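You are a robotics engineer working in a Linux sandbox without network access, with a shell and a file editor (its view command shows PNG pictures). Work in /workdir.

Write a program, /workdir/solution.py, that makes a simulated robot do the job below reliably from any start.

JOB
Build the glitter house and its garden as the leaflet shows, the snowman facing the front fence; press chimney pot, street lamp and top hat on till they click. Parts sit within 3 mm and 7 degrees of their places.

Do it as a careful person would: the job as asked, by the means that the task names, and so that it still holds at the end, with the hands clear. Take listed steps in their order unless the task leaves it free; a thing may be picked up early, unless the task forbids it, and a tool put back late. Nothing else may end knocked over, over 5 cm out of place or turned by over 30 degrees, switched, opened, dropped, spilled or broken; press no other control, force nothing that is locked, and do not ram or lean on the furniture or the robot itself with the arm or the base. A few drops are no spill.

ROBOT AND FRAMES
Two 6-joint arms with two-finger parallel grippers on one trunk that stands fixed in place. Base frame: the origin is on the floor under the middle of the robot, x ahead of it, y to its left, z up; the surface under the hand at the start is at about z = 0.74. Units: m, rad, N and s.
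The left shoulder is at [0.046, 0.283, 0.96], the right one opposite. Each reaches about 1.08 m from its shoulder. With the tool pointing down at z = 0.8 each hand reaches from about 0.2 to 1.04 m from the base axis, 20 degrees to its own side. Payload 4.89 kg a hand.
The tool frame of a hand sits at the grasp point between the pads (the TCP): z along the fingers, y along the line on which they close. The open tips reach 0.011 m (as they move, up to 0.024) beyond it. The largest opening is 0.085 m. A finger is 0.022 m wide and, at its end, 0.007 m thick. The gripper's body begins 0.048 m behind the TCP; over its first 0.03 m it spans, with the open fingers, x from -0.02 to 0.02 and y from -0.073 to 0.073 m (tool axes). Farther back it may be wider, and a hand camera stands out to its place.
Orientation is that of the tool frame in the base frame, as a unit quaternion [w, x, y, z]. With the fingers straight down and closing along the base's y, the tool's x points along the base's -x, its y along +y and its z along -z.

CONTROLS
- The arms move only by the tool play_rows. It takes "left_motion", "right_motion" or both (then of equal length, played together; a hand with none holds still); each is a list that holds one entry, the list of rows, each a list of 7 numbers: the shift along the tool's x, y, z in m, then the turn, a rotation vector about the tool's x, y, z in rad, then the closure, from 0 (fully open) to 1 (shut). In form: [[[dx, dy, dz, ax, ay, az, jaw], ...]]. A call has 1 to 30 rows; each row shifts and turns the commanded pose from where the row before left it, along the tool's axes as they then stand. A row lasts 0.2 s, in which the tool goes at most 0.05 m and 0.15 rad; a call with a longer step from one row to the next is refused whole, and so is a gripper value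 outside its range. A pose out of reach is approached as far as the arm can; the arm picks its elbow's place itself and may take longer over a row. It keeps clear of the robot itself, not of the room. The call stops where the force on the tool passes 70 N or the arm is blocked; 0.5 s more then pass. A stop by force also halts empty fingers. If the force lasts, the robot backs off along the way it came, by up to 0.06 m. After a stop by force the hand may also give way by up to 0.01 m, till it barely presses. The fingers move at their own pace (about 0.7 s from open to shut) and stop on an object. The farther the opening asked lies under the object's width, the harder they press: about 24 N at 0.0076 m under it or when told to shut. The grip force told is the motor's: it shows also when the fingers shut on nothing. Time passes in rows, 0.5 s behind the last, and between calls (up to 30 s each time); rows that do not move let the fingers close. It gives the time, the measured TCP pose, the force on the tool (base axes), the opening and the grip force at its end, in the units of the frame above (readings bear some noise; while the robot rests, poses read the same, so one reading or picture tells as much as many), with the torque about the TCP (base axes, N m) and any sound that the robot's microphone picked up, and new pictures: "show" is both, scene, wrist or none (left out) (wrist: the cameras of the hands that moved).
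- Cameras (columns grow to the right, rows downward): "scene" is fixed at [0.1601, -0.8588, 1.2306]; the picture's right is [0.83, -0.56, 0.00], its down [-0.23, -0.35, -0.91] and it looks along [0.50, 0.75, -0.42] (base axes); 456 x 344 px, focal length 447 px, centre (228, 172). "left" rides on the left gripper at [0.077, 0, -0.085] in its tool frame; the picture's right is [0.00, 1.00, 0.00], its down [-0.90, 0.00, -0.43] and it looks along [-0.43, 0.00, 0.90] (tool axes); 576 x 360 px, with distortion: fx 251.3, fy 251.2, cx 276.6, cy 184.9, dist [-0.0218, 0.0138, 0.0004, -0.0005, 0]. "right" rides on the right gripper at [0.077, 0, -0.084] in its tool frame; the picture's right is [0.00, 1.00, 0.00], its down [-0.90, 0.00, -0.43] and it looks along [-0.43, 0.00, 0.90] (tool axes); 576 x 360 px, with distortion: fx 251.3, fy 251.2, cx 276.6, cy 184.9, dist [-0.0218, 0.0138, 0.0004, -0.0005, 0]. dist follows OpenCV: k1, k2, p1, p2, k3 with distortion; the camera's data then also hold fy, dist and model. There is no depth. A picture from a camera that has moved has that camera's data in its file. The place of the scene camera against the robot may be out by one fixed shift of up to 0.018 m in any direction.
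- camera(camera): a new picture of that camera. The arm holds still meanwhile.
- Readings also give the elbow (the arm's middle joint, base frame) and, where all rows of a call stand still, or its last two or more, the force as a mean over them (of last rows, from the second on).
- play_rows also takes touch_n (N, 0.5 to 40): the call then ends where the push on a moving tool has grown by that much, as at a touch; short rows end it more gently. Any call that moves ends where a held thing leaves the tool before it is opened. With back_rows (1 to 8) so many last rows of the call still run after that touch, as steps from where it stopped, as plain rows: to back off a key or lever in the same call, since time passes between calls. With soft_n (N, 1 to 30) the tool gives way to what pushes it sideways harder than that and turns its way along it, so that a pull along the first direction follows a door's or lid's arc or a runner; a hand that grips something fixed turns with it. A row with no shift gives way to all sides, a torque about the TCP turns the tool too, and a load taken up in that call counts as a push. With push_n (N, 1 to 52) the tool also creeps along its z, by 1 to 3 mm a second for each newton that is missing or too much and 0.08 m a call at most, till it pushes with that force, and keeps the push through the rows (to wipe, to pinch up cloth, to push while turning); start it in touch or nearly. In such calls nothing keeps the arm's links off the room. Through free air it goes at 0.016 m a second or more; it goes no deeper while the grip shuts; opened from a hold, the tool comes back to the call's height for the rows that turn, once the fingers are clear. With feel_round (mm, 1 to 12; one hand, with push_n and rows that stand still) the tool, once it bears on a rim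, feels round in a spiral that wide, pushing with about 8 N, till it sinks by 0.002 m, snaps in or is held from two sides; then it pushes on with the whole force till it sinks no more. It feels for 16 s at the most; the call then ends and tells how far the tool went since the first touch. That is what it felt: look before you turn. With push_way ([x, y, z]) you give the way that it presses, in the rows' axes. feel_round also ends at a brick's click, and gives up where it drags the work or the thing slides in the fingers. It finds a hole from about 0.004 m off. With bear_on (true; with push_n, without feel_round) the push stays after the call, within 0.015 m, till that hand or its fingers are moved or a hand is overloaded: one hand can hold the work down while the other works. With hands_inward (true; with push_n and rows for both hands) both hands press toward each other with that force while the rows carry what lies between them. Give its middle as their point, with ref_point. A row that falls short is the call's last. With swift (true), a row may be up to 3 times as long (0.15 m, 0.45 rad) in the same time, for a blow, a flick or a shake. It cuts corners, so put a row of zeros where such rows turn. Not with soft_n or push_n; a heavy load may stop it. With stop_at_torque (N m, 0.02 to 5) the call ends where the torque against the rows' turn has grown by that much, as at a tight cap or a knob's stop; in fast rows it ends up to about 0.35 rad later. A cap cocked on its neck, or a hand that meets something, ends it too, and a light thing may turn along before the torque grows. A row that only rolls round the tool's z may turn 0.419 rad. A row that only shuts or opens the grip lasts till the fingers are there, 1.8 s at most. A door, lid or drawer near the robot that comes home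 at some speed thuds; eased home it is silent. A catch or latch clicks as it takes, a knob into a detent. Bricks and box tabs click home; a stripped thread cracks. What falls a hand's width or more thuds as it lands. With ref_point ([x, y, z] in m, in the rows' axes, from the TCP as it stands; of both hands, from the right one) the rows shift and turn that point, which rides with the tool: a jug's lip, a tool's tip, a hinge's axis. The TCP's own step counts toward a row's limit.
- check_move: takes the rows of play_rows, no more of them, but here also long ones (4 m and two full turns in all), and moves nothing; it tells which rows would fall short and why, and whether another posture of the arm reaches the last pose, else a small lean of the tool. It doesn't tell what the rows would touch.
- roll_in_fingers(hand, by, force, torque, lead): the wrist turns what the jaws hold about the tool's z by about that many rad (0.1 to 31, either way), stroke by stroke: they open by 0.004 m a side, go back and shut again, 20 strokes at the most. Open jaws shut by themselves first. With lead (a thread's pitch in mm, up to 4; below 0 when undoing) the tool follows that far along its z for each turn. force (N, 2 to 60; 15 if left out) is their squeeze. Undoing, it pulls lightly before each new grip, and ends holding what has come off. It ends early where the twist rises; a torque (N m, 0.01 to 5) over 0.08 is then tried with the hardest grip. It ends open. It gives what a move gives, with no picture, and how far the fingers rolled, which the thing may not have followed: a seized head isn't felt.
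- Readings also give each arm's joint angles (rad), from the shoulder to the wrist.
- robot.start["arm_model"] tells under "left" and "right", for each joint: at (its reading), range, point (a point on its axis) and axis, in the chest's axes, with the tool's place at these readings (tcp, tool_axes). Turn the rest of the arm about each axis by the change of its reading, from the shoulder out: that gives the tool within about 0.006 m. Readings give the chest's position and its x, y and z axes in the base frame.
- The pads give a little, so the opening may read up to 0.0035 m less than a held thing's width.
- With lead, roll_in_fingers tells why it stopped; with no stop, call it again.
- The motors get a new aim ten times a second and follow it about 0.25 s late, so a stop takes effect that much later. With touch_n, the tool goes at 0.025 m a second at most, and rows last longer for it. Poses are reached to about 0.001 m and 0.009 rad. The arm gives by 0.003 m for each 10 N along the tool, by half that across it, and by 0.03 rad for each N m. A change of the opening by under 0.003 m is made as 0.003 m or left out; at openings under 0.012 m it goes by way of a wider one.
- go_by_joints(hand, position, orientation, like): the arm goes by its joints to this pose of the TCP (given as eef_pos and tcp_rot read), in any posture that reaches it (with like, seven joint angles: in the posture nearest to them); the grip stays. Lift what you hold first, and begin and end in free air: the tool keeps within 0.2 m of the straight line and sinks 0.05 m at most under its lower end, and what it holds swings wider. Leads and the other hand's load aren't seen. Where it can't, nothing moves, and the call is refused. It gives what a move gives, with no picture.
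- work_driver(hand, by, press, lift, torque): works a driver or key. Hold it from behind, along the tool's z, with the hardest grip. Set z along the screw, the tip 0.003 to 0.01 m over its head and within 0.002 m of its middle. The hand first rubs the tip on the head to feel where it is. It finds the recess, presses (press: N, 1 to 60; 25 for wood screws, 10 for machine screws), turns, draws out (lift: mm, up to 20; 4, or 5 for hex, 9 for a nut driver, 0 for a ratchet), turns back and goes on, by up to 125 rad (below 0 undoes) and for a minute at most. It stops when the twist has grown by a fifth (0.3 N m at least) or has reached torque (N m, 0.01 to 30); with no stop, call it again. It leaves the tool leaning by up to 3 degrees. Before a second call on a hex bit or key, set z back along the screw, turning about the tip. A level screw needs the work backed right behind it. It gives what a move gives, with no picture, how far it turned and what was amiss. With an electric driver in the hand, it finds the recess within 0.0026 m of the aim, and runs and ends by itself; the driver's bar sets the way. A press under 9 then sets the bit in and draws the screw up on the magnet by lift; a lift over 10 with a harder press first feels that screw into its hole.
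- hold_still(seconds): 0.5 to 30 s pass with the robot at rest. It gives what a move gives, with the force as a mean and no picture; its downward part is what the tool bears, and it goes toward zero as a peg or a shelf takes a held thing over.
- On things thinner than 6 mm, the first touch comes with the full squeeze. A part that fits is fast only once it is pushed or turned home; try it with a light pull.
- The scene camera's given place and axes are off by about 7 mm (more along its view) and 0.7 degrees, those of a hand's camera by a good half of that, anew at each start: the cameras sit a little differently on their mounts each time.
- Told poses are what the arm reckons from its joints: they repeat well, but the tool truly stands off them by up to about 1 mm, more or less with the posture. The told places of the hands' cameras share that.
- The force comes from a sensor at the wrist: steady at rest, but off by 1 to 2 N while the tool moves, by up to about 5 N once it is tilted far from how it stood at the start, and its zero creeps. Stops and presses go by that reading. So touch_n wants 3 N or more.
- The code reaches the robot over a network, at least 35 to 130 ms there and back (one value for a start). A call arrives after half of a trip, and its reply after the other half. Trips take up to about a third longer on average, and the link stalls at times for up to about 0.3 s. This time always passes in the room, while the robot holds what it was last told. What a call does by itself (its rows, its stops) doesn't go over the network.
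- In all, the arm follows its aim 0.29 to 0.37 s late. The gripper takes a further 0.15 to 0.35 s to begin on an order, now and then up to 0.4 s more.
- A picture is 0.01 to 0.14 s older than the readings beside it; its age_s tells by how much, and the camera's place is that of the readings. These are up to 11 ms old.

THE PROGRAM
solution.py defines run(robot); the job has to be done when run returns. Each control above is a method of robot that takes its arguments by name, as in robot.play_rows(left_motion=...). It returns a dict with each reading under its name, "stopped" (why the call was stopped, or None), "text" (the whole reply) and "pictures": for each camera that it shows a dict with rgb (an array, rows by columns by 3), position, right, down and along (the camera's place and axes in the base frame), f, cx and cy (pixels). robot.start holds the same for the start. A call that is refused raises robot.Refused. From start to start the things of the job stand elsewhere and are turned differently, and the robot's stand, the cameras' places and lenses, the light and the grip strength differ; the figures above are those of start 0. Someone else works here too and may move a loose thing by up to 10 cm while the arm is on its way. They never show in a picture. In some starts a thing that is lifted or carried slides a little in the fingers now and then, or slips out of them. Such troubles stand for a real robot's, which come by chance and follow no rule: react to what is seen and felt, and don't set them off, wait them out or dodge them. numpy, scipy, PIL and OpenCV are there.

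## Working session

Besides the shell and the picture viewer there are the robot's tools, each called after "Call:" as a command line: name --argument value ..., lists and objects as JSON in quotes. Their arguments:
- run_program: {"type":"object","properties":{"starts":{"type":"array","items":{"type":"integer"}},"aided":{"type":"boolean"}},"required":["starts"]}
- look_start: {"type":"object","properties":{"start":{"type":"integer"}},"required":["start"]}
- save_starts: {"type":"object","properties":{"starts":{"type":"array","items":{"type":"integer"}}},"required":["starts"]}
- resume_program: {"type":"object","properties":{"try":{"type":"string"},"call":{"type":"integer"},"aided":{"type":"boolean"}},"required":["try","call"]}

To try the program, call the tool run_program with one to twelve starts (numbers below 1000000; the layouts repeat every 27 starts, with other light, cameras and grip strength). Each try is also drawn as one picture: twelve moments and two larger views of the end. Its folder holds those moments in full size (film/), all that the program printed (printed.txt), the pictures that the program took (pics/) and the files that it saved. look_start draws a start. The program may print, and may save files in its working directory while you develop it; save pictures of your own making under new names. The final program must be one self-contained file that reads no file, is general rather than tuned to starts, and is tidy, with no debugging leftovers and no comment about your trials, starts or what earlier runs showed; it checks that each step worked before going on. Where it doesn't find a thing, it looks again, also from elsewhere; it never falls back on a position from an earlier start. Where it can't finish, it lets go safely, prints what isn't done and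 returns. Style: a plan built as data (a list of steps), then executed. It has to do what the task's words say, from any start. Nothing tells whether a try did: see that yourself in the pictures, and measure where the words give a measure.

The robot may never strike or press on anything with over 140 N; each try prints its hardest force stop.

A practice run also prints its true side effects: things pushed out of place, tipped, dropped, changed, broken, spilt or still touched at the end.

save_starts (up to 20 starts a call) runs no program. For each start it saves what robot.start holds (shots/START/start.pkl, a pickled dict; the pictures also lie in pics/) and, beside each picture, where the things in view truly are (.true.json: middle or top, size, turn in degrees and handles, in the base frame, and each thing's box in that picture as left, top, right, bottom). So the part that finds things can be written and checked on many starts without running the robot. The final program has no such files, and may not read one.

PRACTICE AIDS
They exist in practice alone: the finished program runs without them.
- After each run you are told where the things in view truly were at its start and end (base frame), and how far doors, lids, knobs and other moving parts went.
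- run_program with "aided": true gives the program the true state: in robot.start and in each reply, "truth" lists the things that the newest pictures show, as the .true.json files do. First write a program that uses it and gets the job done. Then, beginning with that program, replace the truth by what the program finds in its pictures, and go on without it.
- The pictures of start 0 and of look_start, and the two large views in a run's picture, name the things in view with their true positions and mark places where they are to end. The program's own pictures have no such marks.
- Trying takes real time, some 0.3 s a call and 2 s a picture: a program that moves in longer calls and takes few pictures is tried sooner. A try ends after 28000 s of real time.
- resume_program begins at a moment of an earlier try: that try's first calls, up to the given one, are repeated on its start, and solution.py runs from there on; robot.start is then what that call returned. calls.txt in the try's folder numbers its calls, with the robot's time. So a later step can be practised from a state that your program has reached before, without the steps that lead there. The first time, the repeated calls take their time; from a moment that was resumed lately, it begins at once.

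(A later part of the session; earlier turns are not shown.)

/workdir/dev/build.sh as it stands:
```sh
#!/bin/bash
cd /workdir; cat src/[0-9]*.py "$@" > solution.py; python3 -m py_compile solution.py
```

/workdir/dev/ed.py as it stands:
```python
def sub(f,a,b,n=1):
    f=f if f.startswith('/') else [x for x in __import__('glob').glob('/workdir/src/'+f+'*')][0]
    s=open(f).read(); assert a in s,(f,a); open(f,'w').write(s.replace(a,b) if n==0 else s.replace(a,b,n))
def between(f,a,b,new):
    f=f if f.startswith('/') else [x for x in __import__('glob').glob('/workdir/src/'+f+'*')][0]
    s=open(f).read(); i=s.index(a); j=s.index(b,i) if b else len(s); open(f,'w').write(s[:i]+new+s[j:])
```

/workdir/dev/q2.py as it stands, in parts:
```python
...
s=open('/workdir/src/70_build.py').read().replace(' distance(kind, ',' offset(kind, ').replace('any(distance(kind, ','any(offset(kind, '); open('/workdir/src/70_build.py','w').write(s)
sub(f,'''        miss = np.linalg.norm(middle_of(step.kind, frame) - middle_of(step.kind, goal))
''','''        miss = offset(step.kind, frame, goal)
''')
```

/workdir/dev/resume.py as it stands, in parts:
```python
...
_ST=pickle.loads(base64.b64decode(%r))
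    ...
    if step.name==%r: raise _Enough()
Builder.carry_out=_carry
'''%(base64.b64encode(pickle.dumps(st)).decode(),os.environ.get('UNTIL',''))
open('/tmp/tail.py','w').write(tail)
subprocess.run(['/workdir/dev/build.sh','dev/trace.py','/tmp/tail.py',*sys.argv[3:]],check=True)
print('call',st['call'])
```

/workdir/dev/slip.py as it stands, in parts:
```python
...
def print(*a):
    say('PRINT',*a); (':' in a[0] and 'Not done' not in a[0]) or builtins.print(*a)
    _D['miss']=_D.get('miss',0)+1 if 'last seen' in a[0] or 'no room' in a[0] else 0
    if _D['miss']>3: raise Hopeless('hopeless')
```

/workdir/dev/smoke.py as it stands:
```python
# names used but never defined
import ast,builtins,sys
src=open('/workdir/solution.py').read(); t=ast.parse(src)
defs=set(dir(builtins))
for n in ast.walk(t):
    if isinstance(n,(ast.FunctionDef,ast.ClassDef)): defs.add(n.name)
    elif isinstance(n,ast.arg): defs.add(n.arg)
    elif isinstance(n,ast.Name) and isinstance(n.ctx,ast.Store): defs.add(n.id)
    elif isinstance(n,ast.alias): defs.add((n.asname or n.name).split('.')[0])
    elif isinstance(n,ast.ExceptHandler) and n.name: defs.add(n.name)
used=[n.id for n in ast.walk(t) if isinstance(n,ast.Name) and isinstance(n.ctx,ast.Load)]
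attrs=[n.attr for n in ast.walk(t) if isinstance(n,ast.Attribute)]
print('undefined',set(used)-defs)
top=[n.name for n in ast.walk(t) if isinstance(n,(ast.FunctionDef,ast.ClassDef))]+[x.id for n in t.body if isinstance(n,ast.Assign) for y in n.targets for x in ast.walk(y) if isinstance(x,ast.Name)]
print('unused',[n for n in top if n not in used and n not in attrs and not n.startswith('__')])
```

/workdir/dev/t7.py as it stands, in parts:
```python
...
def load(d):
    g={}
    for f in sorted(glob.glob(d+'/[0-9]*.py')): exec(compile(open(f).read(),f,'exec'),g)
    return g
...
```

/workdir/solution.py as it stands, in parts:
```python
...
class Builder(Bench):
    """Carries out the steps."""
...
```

Call:
resume_program --try "047_start3019" --call 374

```text
start 3019: the program ran to its end; ended at 1090 s after 116 calls; force stops 0; side effects: none; picture: runs/048_start3019/film.png
truly, at the start (base frame, m): side wall middle [0.636, 0.205, 0.778], turned -90.0 degrees; side wall middle [0.566, 0.205, 0.778], turned -90.0 degrees; back gable middle [0.636, 0.112, 0.798], turned -90.0 degrees; door gable middle [0.566, 0.112, 0.798], turned -90.0 degrees; garden gate middle [0.496, 0.112, 0.772], turned -90.0 degrees; picket fence middle [0.496, 0.205, 0.769], turned -90.0 degrees; picket fence middle [0.496, 0.29, 0.769], turned -90.0 degrees; picket fence middle [0.566, 0.29, 0.769], turned -90.0 degrees; picket fence middle [0.636, 0.29, 0.769], turned -90.0 degrees; small glitter tree middle [0.504, -0.506, 0.762], turned 4.0 degrees; small glitter tree middle [0.446, -0.517, 0.777], turned 67.0 degrees; tall glitter tree middle [0.527, -0.528, 0.783], turned 24.0 degrees; battery tea light middle [0.485, -0.279, 0.769], turned 158.0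 degrees; glitter roof middle [0.608, -0.322, 0.788], turned -90.0 degrees; snowman middle [0.501, -0.36, 0.778], turned -90.0 degrees; chimney pot middle [0.46, -0.373, 0.757], turned 117.0 degrees
truly, at the end (base frame, m): side wall middle [0.602, -0.025, 0.782], turned 180.0 degrees; side wall middle [0.602, -0.094, 0.782], turned 0.0 degrees; back gable middle [0.632, -0.06, 0.802], turned -90.0 degrees; door gable middle [0.572, -0.06, 0.802], turned -90.0 degrees; garden gate middle [0.496, 0.112, 0.772], turned -90.0 degrees; picket fence middle [0.496, 0.205, 0.769], turned -90.0 degrees; picket fence middle [0.496, 0.29, 0.769], turned -90.0 degrees; picket fence middle [0.566, 0.29, 0.769], turned -90.0 degrees; picket fence middle [0.636, 0.29, 0.769], turned -90.0 degrees; small glitter tree middle [0.504, -0.505, 0.762], turned 4.0 degrees; small glitter tree middle [0.446, -0.517, 0.777], turned 67.0 degrees; tall glitter tree middle [0.527, -0.528, 0.783], turned 24.0 degrees; battery tea light middle [0.601, -0.06, 0.773], turned 150.0 degrees; glitter roof middle [0.603, -0.06, 0.842], turned -90.0 degrees; snowman middle [0.501, -0.36, 0.778], turned -90.0 degrees; chimney pot middle [0.603, -0.06, 0.882], turned 106.0 degrees
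CRASH  _run(Spy(robot))
         ~~~~^^^^^^^^^^^^
  File "solution.py", line 2291, in run
    builder.carry_out(step)
    ~~~~~~~~~~~~~~~~~^^^^^^
  File "solution.py", line 2383, in _carry
    if step.name=='chimney pot': raise _Enough()
                                 ^^^^^^^^^^^^^^^
<run_path>._Enough
```

```bash
cd /workdir; cut -c1-170 runs/048_start3019/log.txt | head -90
```

```text
[382 840 818] cal share 0.83 [ 0.4  0.7 -0. ] t0 y-0 [ 1.1  1.1 -6.4]
[393 864 842] inspect right wall 0.63 True [40.1 -3.9 -9. ] t0 y90
[393 864 843] inspect left wall 0.45 True [39.8 65.7 -9. ] t0 y90
[393 864 844] inspect door gable 0.71 True [10.3 31.1 -9. ] t0 y0
[393 864 844] inspect back gable 0.66 True [70.4 30.9 -9. ] t0 y0
[393 864 844] == STEP roof
[403 891 874] search v11 roof 0.47 [ 30.3 -69.7  43.6] t120 y-15
[409 916 898] close v15 roof 0.48 [ 29.1 -70.4  45.5] t121 y-13 -
[411 916 905] move 2.1 take 0.7 lean 52 open 21 leave 0.7 lean 40 open 19 to [-141.  -186.    32.5] t90 y-106
[417 933 919] picked gap 4.0 f 24
[421 942 931] inhand v18 roof 0.47 moved [ 0.3  0.  -1.2] | prior - | fit -
[424 949 943]   touch [ 0.7 -0.5  0.7] [ 2.9 -0.8  2.2]
[433 971 966] close v20 roof 0.55 [-140.7 -186.4   30. ] t90 y-91 -
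[435 971 969] move 1.0 take 0.3 lean 40 open 40 leave 0.4 lean 50 open 38 to [40.  30.  40.8] t0 y0
[441 990 986] picked gap 20.0 f 27
[445 998 999] inhand v23 roof 0.18 moved [ 0.2 -0.  -0.9] | prior - | fit -
[448 1005 1012]   touch [0.6 1.2 0.5] [ 0.7 -2.1  1. ]
[455 1021 1028] close v24 roof 0.75 [41.3 30.8 40.2] t0 y-0 -
[455 1021 1028] == STEP chimney pot
[464 1040 1050] close v27 chimney pot 0.57 [-100.4 -282.7  -12.9] t0 y-4 -
[466 1040 1052] move 0.6 take 0.1 lean 0 open 33 leave 0.2 lean 0 open 31 to [ 41.4  30.9 110.2] t0 y0
[474 1057 1067] picked gap 14.4 f 27
[478 1064 1078] inhand v30 chimney pot 0.50 moved [-0.2 -0.   0.3] | prior - | fit -
[481 1071 1091]   touch [0.4 0.1 3.2] [-0.4 -0.1 -0.2]
[482 1072 1097]   heard snap
[482 1072 1097]   push 8 [ 0.6 -0.1  1.8] [-0.9 -1.3  7.1]
[490 1090 1115] close v31 chimney pot 0.65 [ 42.3  30.6 112.3] t1 y2 -
[490 1090 1115] Traceback (most recent call last):
  File "solution.py", line 2363, in run
    try: _run(Spy(robot))
         ~~~~^^^^^^^^^^^^
  File "solution.py", line 2291, in run
    builder.carry_out(step)
    ~~~~~~~~~~~~~~~~~^^^^^^
  File "solution.py", line 2383, in _carry
    if step.name=='chimney pot': raise _Enough()
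                                 ^^^^^^^^^^^^^^^
<run_path>._Enough

[490 1090 1115] END 253 MB
```

```bash
cd /workdir; cp -r src bak/src_048; cd dev; grep -n "== STEP top hat" ../runs/047_start3017/log.txt | head -3; ./py - <<'EOF'
import pickle
st=pickle.load(open('/workdir/runs/047_start3017/state_top_hat.pkl','rb')); print(st['call'],st['side'],sorted(st['done']))
EOF
UNTIL="top hat" ./py resume.py 047_start3017 "top hat"
```

```text
269:[941 2296 2902] == STEP top hat
941 right ['back gable', 'back tree', 'chimney pot', 'door gable', 'left tree', 'left wall', 'right wall', 'roof', 'snowman', 'street lamp', 'tall tree', 'tea light']
call 941
```

Call:
resume_program --try "047_start3017" --call 941

```text
start 3017: the program ran to its end; ended at 4257 s after 699 calls; force stops 1, the hardest at 87 N; side effects: none; picture: runs/049_start3017/film.png
truly, at the start (base frame, m): side wall middle [0.686, 0.355, 0.778], turned -90.0 degrees; side wall middle [0.616, 0.355, 0.778], turned -90.0 degrees; back gable middle [0.686, 0.262, 0.798], turned -90.0 degrees; door gable middle [0.616, 0.262, 0.798], turned -90.0 degrees; garden gate middle [0.546, 0.262, 0.772], turned -90.0 degrees; picket fence middle [0.546, 0.355, 0.769], turned -90.0 degrees; picket fence middle [0.546, 0.44, 0.769], turned -90.0 degrees; picket fence middle [0.616, 0.44, 0.769], turned -90.0 degrees; picket fence middle [0.686, 0.44, 0.769], turned -90.0 degrees; small glitter tree middle [0.484, -0.102, 0.777], turned 96.0 degrees; small glitter tree middle [0.504, -0.31, 0.777], turned 18.0 degrees; tall glitter tree middle [0.494, -0.244, 0.783], turned -15.0 degrees; battery tea light middle [0.551, -0.142, 0.769], turned -90.0 degrees; glitter roof middle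 [0.658, -0.172, 0.788], turned -90.0 degrees; snowman middle [0.551, -0.21, 0.778], turned -90.0 degrees; chimney pot middle [0.724, -0.372, 0.748], turned 77.0 degrees
truly, at the end (base frame, m): side wall middle [0.651, 0.055, 0.782], turned 180.0 degrees; back gable middle [0.682, 0.09, 0.802], turned -90.0 degrees; door gable middle [0.622, 0.09, 0.802], turned -90.0 degrees; garden gate middle [0.547, 0.262, 0.772], turned -90.0 degrees; picket fence middle [0.547, 0.355, 0.769], turned -90.0 degrees; picket fence middle [0.617, 0.44, 0.769], turned -90.0 degrees; picket fence middle [0.687, 0.44, 0.769], turned -90.0 degrees; small glitter tree middle [0.675, -0.05, 0.781], turned 61.0 degrees; small glitter tree middle [0.608, 0.156, 0.781], turned -45.0 degrees; tall glitter tree middle [0.675, 0.01, 0.787], turned 32.0 degrees; glitter roof middle [0.652, 0.09, 0.842], turned 90.0 degrees; snowman middle [0.608, -0.016, 0.782], turned -91.0 degrees; chimney pot middle [0.652, 0.09, 0.882], turned 107.0 degrees; street lamp middle [0.584, 0.046, 0.799], turned 179.0 degrees; top hat middle [0.528, -0.391, 0.752], turned -142.0 degrees; half-made scrapbook page middle [0.59, -0.645, 0.74], its own corners [[0.506, -0.58, 0.74], [0.524, -0.729, 0.74], [0.673, -0.711, 0.74], [0.655, -0.562, 0.74]], 100% lying open
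right wall: it is not where it was last seen
right wall: there is no room to take it
right wall: it is not where it was last seen
right wall: there is no room to take it
right wall: it is not where it was last seen
right wall: it is not where it was last seen
right wall: it is not where it was last seen
right wall: it is not where it was last seen
right wall: the fingers closed to 47 mm
right wall: it is not where it was last seen
right wall: it is not where it was last seen
right wall: it is not where it was last seen
right wall: it is not where it was last seen
Stopped: the right wall would not go into its place
Not done: right wall, top hat, gate, right fence, middle fence, left fence, side fence
```

```bash
cd /workdir; cut -c1-170 runs/049_start3017/log.txt | grep -v "^ *File\|^  *[~^]" | head -70
```

```text
[953 2315 2064] cal share 1.00 [ 0.5  0.  -0.1] t0 y-0 [ 3.8 -8.3  2.4]
[964 2340 2087] inspect right wall 0.03 True [40.9 -7.  -9. ] t0 y88
[964 2340 2088] inspect left wall 0.00 True [40.4 63.9 -9. ] t0 y90
[964 2340 2089] inspect door gable 0.30 True [10.7 30.  -9. ] t0 y-0
[964 2340 2090] inspect back gable 0.01 True [70. 30. -9.] t0 y0
[964 2340 2090] == STEP right wall
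[973 2363 2113] close v11 right wall NONE
[973 2363 2113] PRINT right wall: it is not where it was last seen
[983 2385 2134] search v14 right wall 0.02 None
[992 2411 2163] search v17 right wall 0.00 None
[999 2433 2185] search v21 right wall 0.44 [ 184.4 -172.    -0.2] t17 y-74
[1011 2464 2217] close v28 right wall 0.32 [ 202.8 -179.6   -2.3] t84 y103 -
[1011 2464 2221] search v21 right wall 0.44 [ 184.4 -172.    -0.2] t17 y-74
[1019 2485 2244] close v32 right wall NONE
[1019 2485 2248] search v21 right wall 0.44 [ 184.4 -172.    -0.2] t17 y-74
[1023 2499 2260] close v34 right wall NONE
[1032 2524 2286] search v36 right wall 0.01 None
[1051 2573 2335] close v44 right wall 0.33 [ 261.8 -148.3  -23.8] t88 y172 -
[1051 2573 2355] NUDGE False [ 244.5 -206.7  100.5] t142 y-80
[1051 2573 2355] PRINT right wall: there is no room to take it
[1057 2606 2380] close v47 right wall NONE
[1057 2606 2380] PRINT right wall: it is not where it was last seen
[1069 2624 2397] cal share 1.00 [ 0.6  0.1 -0.2] t0 y-0 [ 3.8 -8.3  2.4]
[1080 2652 2431] search v54 right wall 0.17 [ 79.1 130.3  23.8] t139 y-177
[1090 2683 2463] close v60 right wall NONE
[1090 2683 2470] search v54 right wall 0.17 [ 79.1 130.3  23.8] t139 y-177
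[1099 2716 2502] close v64 right wall NONE
[1099 2716 2510] search v54 right wall 0.00 None
[1107 2745 2542] search v66 right wall 0.01 None
[1114 2767 2566] search v70 right wall 0.32 [ 229.8 -168.3  -11.1] t39 y-79
[1126 2794 2598] close v77 right wall 0.47 [ 327.8 -214.2  -13.4] t85 y-3 -
[1126 2794 2604] search v70 right wall 0.32 [ 229.8 -168.3  -11.1] t39 y-79
[1134 2815 2628] close v81 right wall NONE
[1134 2815 2633] search v70 right wall 0.32 [ 229.8 -168.3  -11.1] t39 y-79
[1138 2829 2648] close v83 right wall NONE
[1142 2840 2660] search v85 right wall 0.17 [40.  -4.6 -9. ] t0 y90
[1147 2858 2677] close v87 right wall NONE
[1147 2858 2680] search v85 right wall 0.00 None
[1153 2872 2694] close v89 right wall 0.48 [ 332.8 -214.1  -13.3] t82 y27 -
[1153 2872 2718] NUDGE False [ 203.9 -157.5  205.3] t142 y160
[1153 2872 2718] PRINT right wall: there is no room to take it
[1155 2902 2739] close v90 right wall NONE
[1155 2902 2739] PRINT right wall: it is not where it was last seen
[1166 2926 2766] search v93 right wall 0.22 [40.1 -4.6 -9. ] t0 y90
[1170 2941 2780] close v97 right wall NONE
[1170 2941 2787] search v93 right wall 0.18 [ 167.7 -209.2   10. ] t45 y79
[1175 2963 2806] close v99 right wall NONE
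[1175 2963 2814] search v93 right wall 0.16 [ 166.8 -186.3   19.3] t123 y-153
[1179 2982 2831] close v101 right wall NONE
[1186 3002 2852] search v103 right wall 0.30 [  5.2 -48.   18.1] t90 y155
[1191 3018 2867] close v106 right wall NONE
[1191 3018 2872] search v103 right wall 0.00 None
[1199 3042 2894] search v108 right wall 0.00 None
[1201 3052 2901] search v111 right wall 0.00 None
[1201 3052 2901] PRINT right wall: it is not where it was last seen
[1207 3066 2915] search v113 right wall 0.00 None
[1209 3072 2920] search v115 right wall 0.00 None
[1215 3084 2934] search v116 right wall 0.01 None
[1224 3111 2961] search v119 right wall 0.24 [ 20.1 -21.2  27.1] t90 y179
[1232 3135 2983] close v125 right wall 0.36 [15.6 -6.9 15.4] t88 y118 -
[1232 3135 2988] search v119 right wall 0.13 None
[1239 3157 3006] close v127 right wall NONE
[1239 3157 3006] PRINT right wall: it is not where it was last seen
[1251 3174 3022] cal share 1.00 [ 0.6  0.1 -0.1] t0 y-0 [ 3.8 -8.3  2.4]
[1262 3204 3053] search v134 right wall 0.15 None
[1268 3224 3071] search v138 right wall 0.00 None
[1270 3230 3077] search v141 right wall 0.00 None
[1279 3252 3103] search v142 right wall 0.18 [ 216.6 -209.9   27.5] t146 y-101
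[1285 3271 3118] close v146 right wall NONE
[1285 3271 3126] search v142 right wall 0.00 None
```

```bash
cd /workdir/dev; ./py - <<'EOF'
from ed import *
sub('/workdir/dev/resume.py','''Builder.carry_out=_carry
''','''Builder.carry_out=_carry
_before=set(_ST['done']); _di=Builder.disturbed
Builder.disturbed=lambda b,stage:[] if all(s.name in _before for s in stage) else _di(b,stage)
''')
EOF
UNTIL="top hat" ./py resume.py 047_start3017 "top hat"; tail -8 ../solution.py | cut -c1-150; grep -n "closed to 47" -B6 ../runs/049_start3017/log.txt | cut -c1-160
```

```text
call 941
_co=Builder.carry_out
class _Enough(Exception): pass
def _carry(b,step):
    if step.name not in b.done: _co(b,step)
    if step.name=='top hat': raise _Enough()
Builder.carry_out=_carry
_before=set(_ST['done']); _di=Builder.disturbed
Builder.disturbed=lambda b,stage:[] if all(s.name in _before for s in stage) else _di(b,stage)
89-[1368 3507 3388]   MOVEFAIL [ -2.9  -2.6 -90.1] 0.5379210717198682 [ 0.5  1.3 -0.2] [ 15.2 196.3 386.6] t165 y-60
90-[1371 3514 3396] close v178 right wall 0.31 [ 314.4 -206.6    1.7] t90 y84 -
91-[1377 3533 3417]   touch [ 1.1 -1.  10.1] [0.8 1.  1.2]
92-[1377 3533 3417] NUDGE True [ 344.4 -255.9   15.3] t160 y90
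93-[1384 3546 3436] close v181 right wall 0.41 [ 346.  -192.9   30.1] t146 y80 -
94-[1404 3546 3466] move 1.2 take 0.6 lean 56 open 72 leave 0.2 lean 0 open 70 to [ -30.  -355.7    1. ] t90 y90
95:[1410 3579 3481] PRINT right wall: the fingers closed to 47 mm
```

```bash
cd /workdir; ls; ls bak | tail; wc -l src/*.py
```

```text
__pycache__
bak
dev
pics
runs
shots
solution.py
src
start0
v
src_026
src_027
src_028
src_030
src_031
src_032
src_033
src_044
src_045
src_048
   111 src/00_head.py
    87 src/05_solid.py
   229 src/10_kit.py
    48 src/15_gripper.py
    77 src/20_view.py
   127 src/30_plate.py
   302 src/35_parts.py
   179 src/38_find.py
    86 src/40_relief.py
   249 src/50_hand.py
   206 src/60_plan.py
    44 src/65_steps.py
   554 src/70_build.py
  2299 total
```

```bash
cd /workdir; cp solution.py bak/resume_3017.py; dev/build.sh; cd dev; ./py smoke.py; cd ..; awk 'length>110' src/*.py; cat src/00_head.py src/65_steps.py
```

```text
undefined set()
unused ['run']
"""Builds the glitter house and its garden, step by step as the leaflet shows.

Lengths are in metres, apart from the tables that describe the kit and the hand, which are in
millimetres. A pose is a 4 x 4 matrix. The kit frame lies near the middle of the base plate's top,
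with x toward the back of the garden and z up. Once a hand has seen the plate, it works in that frame.
"""
import contextlib
import functools
import itertools
import math
from collections import namedtuple

import cv2
import numpy as np
from scipy.ndimage import map_coordinates
from scipy.optimize import least_squares
from scipy.spatial import ConvexHull
from scipy.spatial.transform import Rotation

MM = 0.001
DEG = math.pi / 180
UP = np.array([0.0, 0.0, 1.0])
DOWN = np.diag([-1.0, 1.0, -1.0])


class Trouble(Exception):
    """Something did not work as planned; the step may be tried again."""


# ---------------------------------------------------------------------------- geometry

def unit(v):
    v = np.asarray(v, float)
    return v / np.maximum(np.linalg.norm(v, axis=-1, keepdims=True), 1e-12)


def turn(vector):
    return cv2.Rodrigues(np.asarray(vector, float))[0]


def turn_vector(matrix):
    return Rotation.from_matrix(matrix).as_rotvec()


def yawed(angle):
    return turn([0, 0, angle])


def pitched(angle):
    return turn([0, angle, 0])


def pose(place=(0, 0, 0), axes=np.eye(3)):
    result = np.eye(4)
    result[:3, :3], result[:3, 3] = axes, place
    return result


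def inverse(p):
    return pose(-p[:3, :3].T @ p[:3, 3], p[:3, :3].T)


def carry(p, points):
    return np.asarray(points, float) @ p[:3, :3].T + p[:3, 3]


def carry_all(poses, points):
    poses = np.asarray(poses)
    return points @ poses[:, :3, :3].transpose(0, 2, 1) + poses[:, None, :3, 3]


def shifted(p, by):
    return pose(p[:3, 3] + by, p[:3, :3])


def raised(p, by):
    return shifted(p, UP * by)


def nudged(p, change):
    """The pose shifted and turned by six numbers in its own axes."""
    return p @ pose(change[:3], turn(change[3:6]))


def spun_about(p, point, vector):
    """The pose turned about a point by a rotation vector."""
    spin = turn(vector)
    return pose(point - spin @ point, spin) @ p


def heading(p):
    return math.atan2(p[1, 0], p[0, 0])


def wrapped(angle):
    return (angle + math.pi) % (2 * math.pi) - math.pi


def angle_between(a, b):
    return math.acos(np.clip(unit(a) @ unit(b), -1, 1))


def apart(a, b):
    """The distance and the angle between two poses."""
    change = inverse(a) @ b
    return np.linalg.norm(change[:3, 3]), math.acos(np.clip((np.trace(change) - 2) / 2, -1, 1))


def swing(a, b):
    """The rotation vector of the shortest turn that brings direction a to b."""
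    return unit(np.cross(a, b)) * angle_between(a, b)


# ---------------------------------------------------------------------------- the leaflet's steps

# How a part goes into its place: how deep (mm), its own shifts (mm) and turns (degrees) at which to try
# for the way in, whether to feel round for it, whether it clicks, and how far (mm) from its place
# it may then be seen. A part that is only laid down may be let go with some height (mm) to spare.
Fit = namedtuple("Fit", "depth probes feels clicks slack spare", defaults=(0,))
ROUND_ABOUT = sorted(((1.7 * (i + j / 2), 1.47 * j, 0) for i in range(-3, 4) for j in range(-3, 4)),
                     key=lambda p: (round(math.hypot(p[0] / 1.5, p[1]), 1), math.atan2(*p[:2])))
SLOT = Fit(9, ((0, 0, 0), (1.5, 1.5, 0), (-1.5, -1.5, 0)), True, False, 4.5)
PEG = Fit(8, tuple(ROUND_ABOUT[:19]), False, True, 4.5)
TO_AND_FRO = ((0, 0, 0), *((side * x, 0, spin) for x, spin in (
    (0.9, 0), (1.8, 0), (0.5, 0.9), (0.5, -0.9), (1.4, 0.9), (1.4, -0.9), (2.8, 0)) for side in (1, -1)))
RIDGE = Fit(8, TO_AND_FRO, False, False, 3)
REST = Fit(4, ((0, 0, 0),), False, False, 0, 2.5)

# The part's foot goes to place (mm) and yaw (degrees) on the plate, or on another part. It comes
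# down aside of that (mm) where it has to get past something.
Step = namedtuple("Step", "name kind side fit place yaw on aside", defaults=(0, None, (0, 0)))
PLAN = [
    Step("tea light", "tea light", "right", SLOT, (40, 30, -9)),
    Step("right wall", "side wall", "left", SLOT, (40, -4.5, -9), yaw=90),
    Step("left wall", "side wall", "left", SLOT, (40, 64.5, -9), yaw=90),
    Step("door gable", "door gable", "left", SLOT, (10, 30, -9), aside=(-4, 0)),
    Step("back gable", "back gable", "left", SLOT, (70, 30, -9), aside=(4, 0)),
    Step("roof", "roof", "right", RIDGE, (40, 30, 40.8)),
    Step("chimney pot", "chimney pot", "right", PEG, (0, 0, 70), on="roof"),
    Step("tall tree", "tall tree", "right", SLOT, (64, -50, -9)),
    Step("back tree", "small tree", "right", SLOT, (64, -110, -9)),
    Step("left tree", "small tree", "right", SLOT, (-4, 96, -9), aside=(-3, 5)),
    Step("street lamp", "street lamp", "right", PEG, (*LAMP_PEG, 0)),
    Step("snowman", "snowman", "right", SLOT, (-4, -76, -9)),
    Step("top hat", "top hat", "right", PEG, (0, 0, 51), on="snowman"),
    Step("gate", "gate", "left", SLOT, (-64, 30, -9)),
    Step("right fence", "fence", "left", SLOT, (-64, -83, -9)),
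    Step("middle fence", "fence", "left", SLOT, (-64, -24, -9)),
    Step("left fence", "fence", "left", SLOT, (-64, 84, -9)),
    Step("side fence", "fence", "left", SLOT, (-28, -127, -9), yaw=90),
]
STEPS = {step.name: step for step in PLAN}

# The work is inspected after each stage: before the roof hides the walls, and at the end.
STAGES = PLAN[:5], PLAN[5:]
```

```bash
cd /workdir; sed -n 1,290p src/70_build.py
```

```text
# ---------------------------------------------------------------------------- keeping track

# Views as (sideways shift, yaw, tilt), for the right hand; the left takes their mirror images.
CALIBRATION = ((0, -65, -10), (0, 0, -15), (0, 0, 22), (0, 85, 5))
SURVEY = ((0.04, -140, 15), (0.08, -12, 15), (-0.08, 12, 15), (-0.04, 140, 15))
INSPECTION = ((0, -130, 20), (-0.05, -70, 25), (0, 0, 25), (0.05, 70, 25), (0, 130, 20))
ZONES = (-0.28, 0.0, 0.28)
ASIDES = (0, 0, -45, -20, 15)

# Along x: the table's front edge, and where the clutter behind the board begins and ends.
FRONT, CLUTTER, REAR = -0.148, 0.16, 0.27
CERTAIN, SURE, LIKELY, DOUBTFUL = 0.6, 0.45, 0.3, 0.15


class Bench:
    """Knows where the parts are, by looking with whichever hand is at work."""

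    def __init__(self, robot):
        self.hands = {side: Hand(robot, side) for side in ("left", "right")}
        self.hand = self.hands["left"]
        self.sides = {step.name: step.side for step in PLAN}
        self.where, self.done, self.mislaid, self.refuted = {}, set(), set(), []

    def parts(self, *without):
        return [Body(SHAPES[STEPS[name].kind], frame) for name, frame in self.where.items()
                if name not in without]

    def sights(self, views, without=None):
        bodies = FIXTURES + self.parts(without)
        return [Sight(view, bodies) for view in views]

    def haze(self):
        """The level up to which a part may stand that has not been found."""
        return max((2 * MIDDLES[step.kind][2] for step in PLAN if step.name not in self.where), default=-1)

    def use(self, side):
        if side != self.hand.side:
            self.hand.travel(self.hand.parking(), Relief(self.parts(), self.haze()))
            self.hand = self.hands[side]

    def look(self, tools):
        """A picture from each of the tool poses that can be reached, or from above it where
        there is no room."""
        hand, relief, views = self.hand, Relief(self.parts(), self.haze()), []
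        for tool in tools:
            tool = raised(tool, relief.lift([tool], hand_skin(whole_mm(hand.gap))))
            with contextlib.suppress(Trouble):
                if hand.reaches(tool):
                    hand.travel(tool, relief)
                    views.append(hand.view())
        return views

    def look_over(self, y, views, distance, spin=0):
        mirror = -self.hand.sign
        return self.look([viewing(np.array([-0.01, y + mirror * shift, 0]), mirror * (yaw + spin) * DEG,
                                  tilt * DEG, distance) for shift, yaw, tilt in views])

    def find_plate(self):
        """Parks both hands, finds the plate and has each hand take its bearings from it."""
        for hand in self.hands.values():
            hand.move(raised(hand.aim, max(0, hand.parking()[2, 3] - hand.aim[2, 3])))
            hand.move(hand.parking())
        for x, y in ((0.58, 0), (0.5, -0.2), (0.5, 0.2), (0.66, 0)):
            around = pose([x, y, TABLE_HEIGHT - TABLE * MM])
            self.hand.move(viewing(around[:3, 3], 0, 5 * DEG, 0.42))
            score, kit = match_plate(self.hand.view(), around, 0.36, np.arange(-30, 31, 3) * DEG)
            if score > 0.5:
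                break
        else:
            raise Trouble("the base plate is nowhere to be seen")
        for hand in self.hands.values():
            hand.work_in(kit)
        for side in self.hands:
            self.use(side)
            self.take_bearings()
            self.take_stock(ZONES[0 if side == "right" else 2])

    def sight_plate(self, spin, doubt):
        """Pictures of the plate, its pose in them, and the share of its rims that bear this out."""
        views = self.look_over(0, CALIBRATION, 0.23, spin)
        if not views:
            return views, pose(), 0
        matches = [match_plate(view, pose(), 0.2, np.arange(-6, 7, 2) * DEG) for view in views]
        kit = max([(0.5, pose()), *matches], key=lambda match: match[0])[1]
        vacant = Relief(self.parts()).depth(RIM_POINTS, 1) < 3 * MM
        bare = [vacant & sight.free(sight.view.project(RIM_POINTS), sight.distance(RIM_POINTS))
                for sight in self.sights(views)]
        return views, *calibrate(views, kit, bare, doubt)

    def take_bearings(self):
        for spin in (0, 20, -20):
            views, kit, share = self.sight_plate(spin, doubt=1)
            if share > 0.8:
                self.hand.camera.white = plate_white(views, kit)
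                return self.hand.work_in(kit)
            self.hand.camera.error = np.zeros(6)
        raise Trouble(f"the {self.hand.side} camera cannot make out the plate's slots")

    def check_bearings(self):
        """Has both hands follow the plate if it has been pushed aside."""
        _, kit, share = self.sight_plate(0, doubt=0)
        if share > 0.75 and abs(carry(kit, RIM_POINTS) - RIM_POINTS)[:, :2].max() > 1.5 * MM:
            for hand in self.hands.values():
                hand.work_in(raised(kit, -kit[2, 3]))

    def goal(self, step):
        place = pose(np.array(step.place) * MM, yawed(step.yaw * DEG))
        return pose(carry(self.where[step.on], place[:3, 3])) if step.on else place

    def seats(self, step):
        """The slots, holes and pegs that the part may be sitting in or on."""
        return rack_slots(step.kind) + ([self.goal(step)] if step.on in {None, *self.where} else [])

    def loose_steps(self):
        """This hand's remaining steps, those with the most telling parts first."""
        steps = [STEPS[name] for name, side in self.sides.items()
                 if side == self.hand.side and name not in self.done]
        return sorted(steps, key=lambda step: list(KINDS).index(step.kind))

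    def contradicts(self, views, name):
        """Whether the pictures show the part's place without the part. Edge on, a flat part
        shows too little to tell."""
        kind, frame, steps = STEPS[name].kind, self.where[name], np.linspace(-3, 3, 5) * MM
        if kind in PANELS:
            views = [view for view in views if abs(unit((view.eye - frame)[:3, 3]) @ frame[:3, 0]) > 0.2]
        shifts = np.array([(x, y, 0) for x in steps for y in steps])
        score, share = likeness(self.sights(views, name), kind, frame, shifts,
                                only="pale" if kind == "fence" else None)
        return share.mean() > 0.5 and score.max() < 0.22

    def lost_steps(self):
        return [step for step in self.loose_steps() if step.name not in self.where.keys() | self.mislaid]

    def take_stock(self, near, aside=0):
        """Checks that the loose parts are still where they were, and searches for any others,
        first near a y and with the views turned aside by some degrees. A weak match is taken only
        if no better one turns up. A part that is found nowhere is mislaid till its turn comes."""
        known = [step.name for step in self.loose_steps() if step.name in self.where]
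        if known:
            middle = np.mean([self.where[name][1, 3] for name in known])
            views = self.look_over(middle, [(0, 0, 10)], 0.36)
            for name in known:
                if self.contradicts(views, name):
                    near = self.where.pop(name)[1, 3]
        zones, weak = sorted(ZONES, key=lambda y: abs(y - near)), []
        for y, spin in (np.clip(near, -0.3, 0.3), 0), (zones[0], 30), (zones[1], 0), (zones[2], 0):
            if self.lost_steps():
                views = self.look_over(y, SURVEY, 0.33 - spin / 1000, spin + aside)
                weak += self.survey(views, ((FRONT, REAR if aside else CLUTTER), (y - 0.28, y + 0.26)))
        if self.lost_steps():
            self.refuted.clear()
        for kind, found in sorted(weak, key=lambda match: -match[1].score):
            for step in [step for step in self.lost_steps() if step.kind == kind][:1]:
                self.where[step.name] = found.frame
        self.mislaid |= {step.name for step in self.lost_steps()}

    def survey(self, views, stretch):
        """Searches the pictures for the lost parts, and has a close look where in doubt.
        Yields the matches that stay weak."""
        for _ in range(3):
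            scores = [(step, self.search(views, step, stretch)) for step in self.lost_steps()]
            doubtful = [step for step, score in scores if score > DOUBTFUL and not self.sure(step, score)]
            for step in doubtful:
                if (score := self.look_closely(step)) and not self.sure(step, score):
                    yield step.kind, Found(score, self.where[step.name])
                    self.refute(step)
            if not doubtful:
                return

    def sure(self, step, score):
        """Whether a match is good enough to end the search; among the clutter none is."""
        frame = self.where[step.name]
        return score > (LIKELY if racked(step.kind, frame) else SURE) and frame[0, 3] < CLUTTER

    def refute(self, step):
        """Forgets the part's place, and leaves that place out of the next search."""
        self.refuted.append((step.kind, middle_of(step.kind, self.where.pop(step.name))))

    def likeliest(self, step, found):
        """The best of the matches that have the part resting somewhere, clear of the others."""
        kind, relief = step.kind, Relief(self.parts(step.name))

        def plausible(frame):
            known_empty = any(np.linalg.norm(middle_of(kind, frame) - place) < 25 * MM
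                              for other, place in self.refuted if other == kind)
            return relief.bears(kind, frame) and not (known_empty or overlaps(kind, frame, relief.parts))

        return best_of(one for one in found if one.score > 0 and plausible(one.frame))

    def search(self, views, step, stretch):
        """Notes the likeliest place of the part in the pictures, and returns how likely it is."""
        sights, kind = self.sights(views), step.kind
        best = self.likeliest(step, (in_slot(sights, kind, seat) for seat in self.seats(step)))
        if best.score < (DOUBTFUL if kind == "fence" else SURE) or kind not in PANELS:
            spots = colour_spots(sights, kind, *stretch, 5)
            best = self.likeliest(step, [best, *recognise(sights, kind, spots)])
        if best.score > DOUBTFUL:
            self.where[step.name] = best.frame
        return best.score

    def refit(self, sights, step, found):
        """Finds a snowman's nose and a wall's tab, and takes a flat part to stand in a slot where
        it is near one."""
        kind = step.kind
        if kind == "snowman":
            return faced(sights, found.frame)
        if kind == "side wall":
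            found = righted(sights, found)
        if kind not in PANELS or tilt_of(found.frame) > 30 * DEG:
            return found
        slotted = best_of(in_slot(sights, kind, seat) for seat in self.seats(step)
                          if displacement(kind, seat, found.frame) < 12 * MM)
        return slotted if slotted.score > 0.75 * found.score else found

    def look_closely(self, step, expected=False):
        """Notes the part's pose from two close views. Returns how well they match it, or 0 if it
        is not about where it was.

        Unless it is expected in just that pose, all other ways of lying there are tried as well.
        """
        kind = step.kind
        for _ in range(3):
            guess = self.where[step.name]
            views = self.look(viewpoints(self.hand, kind, guess, self.parts(step.name), self.haze()))
            if not views:
                break
            sights = self.sights(views, step.name)
            found = self.likeliest(step, [settled(sights, kind, guess)])
            if found.score < SURE or not (expected or racked(kind, guess)):
                x, y, _ = centre = carry(guess, key_centre(kind))
                spots = colour_spots(sights, kind, (x - 0.05, x + 0.05), (y - 0.05, y + 0.05), 1)
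                spots += [centre] * all(math.dist(spot[:2], (x, y)) > 12 * MM for spot in spots)
                found = self.likeliest(step, [found, *recognise(sights, kind, spots)])
            if found.score:
                found = self.refit(sights, step, found)
            if found.score < (DOUBTFUL + 0.05 if expected else LIKELY):
                break
            self.where[step.name] = afloat(kind, found.frame)
            if displacement(kind, found.frame, guess) < 15 * MM:
                return found.score
        self.refute(step)
        return 0


# ---------------------------------------------------------------------------- building

TRIES = 14
HOVER = 30


class Builder(Bench):
    """Carries out the steps."""

    def __init__(self, robot):
        super().__init__(robot)
        self.clicked = set()

    def seated(self, step, frame, leeway=1.0):
        goal, turns = self.goal(step), KINDS[step.kind].turns
        miss = displacement(step.kind, frame, goal)
        twist = wrapped(turns * (heading(frame) - heading(goal))) / max(turns, 1)
        tilt = 20 if step.fit.clicks else 4 * leeway if step.kind in PANELS else 6
        return miss < step.fit.slack * MM and abs(twist) < 3.2 * DEG * leeway and tilt_of(frame) < tilt * DEG

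    def assign(self, step, swap):
        """Gives the step to its usual hand, or to the other if that is asked for or alone has the
        part in easy reach."""
        frame = self.where.get(step.name)
        self.sides[step.name] = max(self.hands, key=lambda side: (
            frame is None or self.hands[side].commands(step.kind, frame), (side == step.side) != swap))
        self.use(self.sides[step.name])

    def seek(self, step, troubles):
        """Picks a hand for the step and takes stock with it. After each trouble it looks
        from elsewhere, and when that does not help, the other hand has its turn."""
        rounds, aside = divmod(troubles, len(ASIDES))
        self.assign(step, swap=rounds == 1)
        self.mislaid.discard(step.name)
        self.take_stock(self.hand.now[1, 3], ASIDES[aside])
        self.assign(step, swap=rounds == 1)

    def carry_out(self, step):
        """Works at the step till the part is seen in its place."""
        just_put, detours, troubles, score = False, 0, 0, 0
        for attempt in range(TRIES):
            try:
                if attempt % 4 == 3:
                    self.check_bearings()
```

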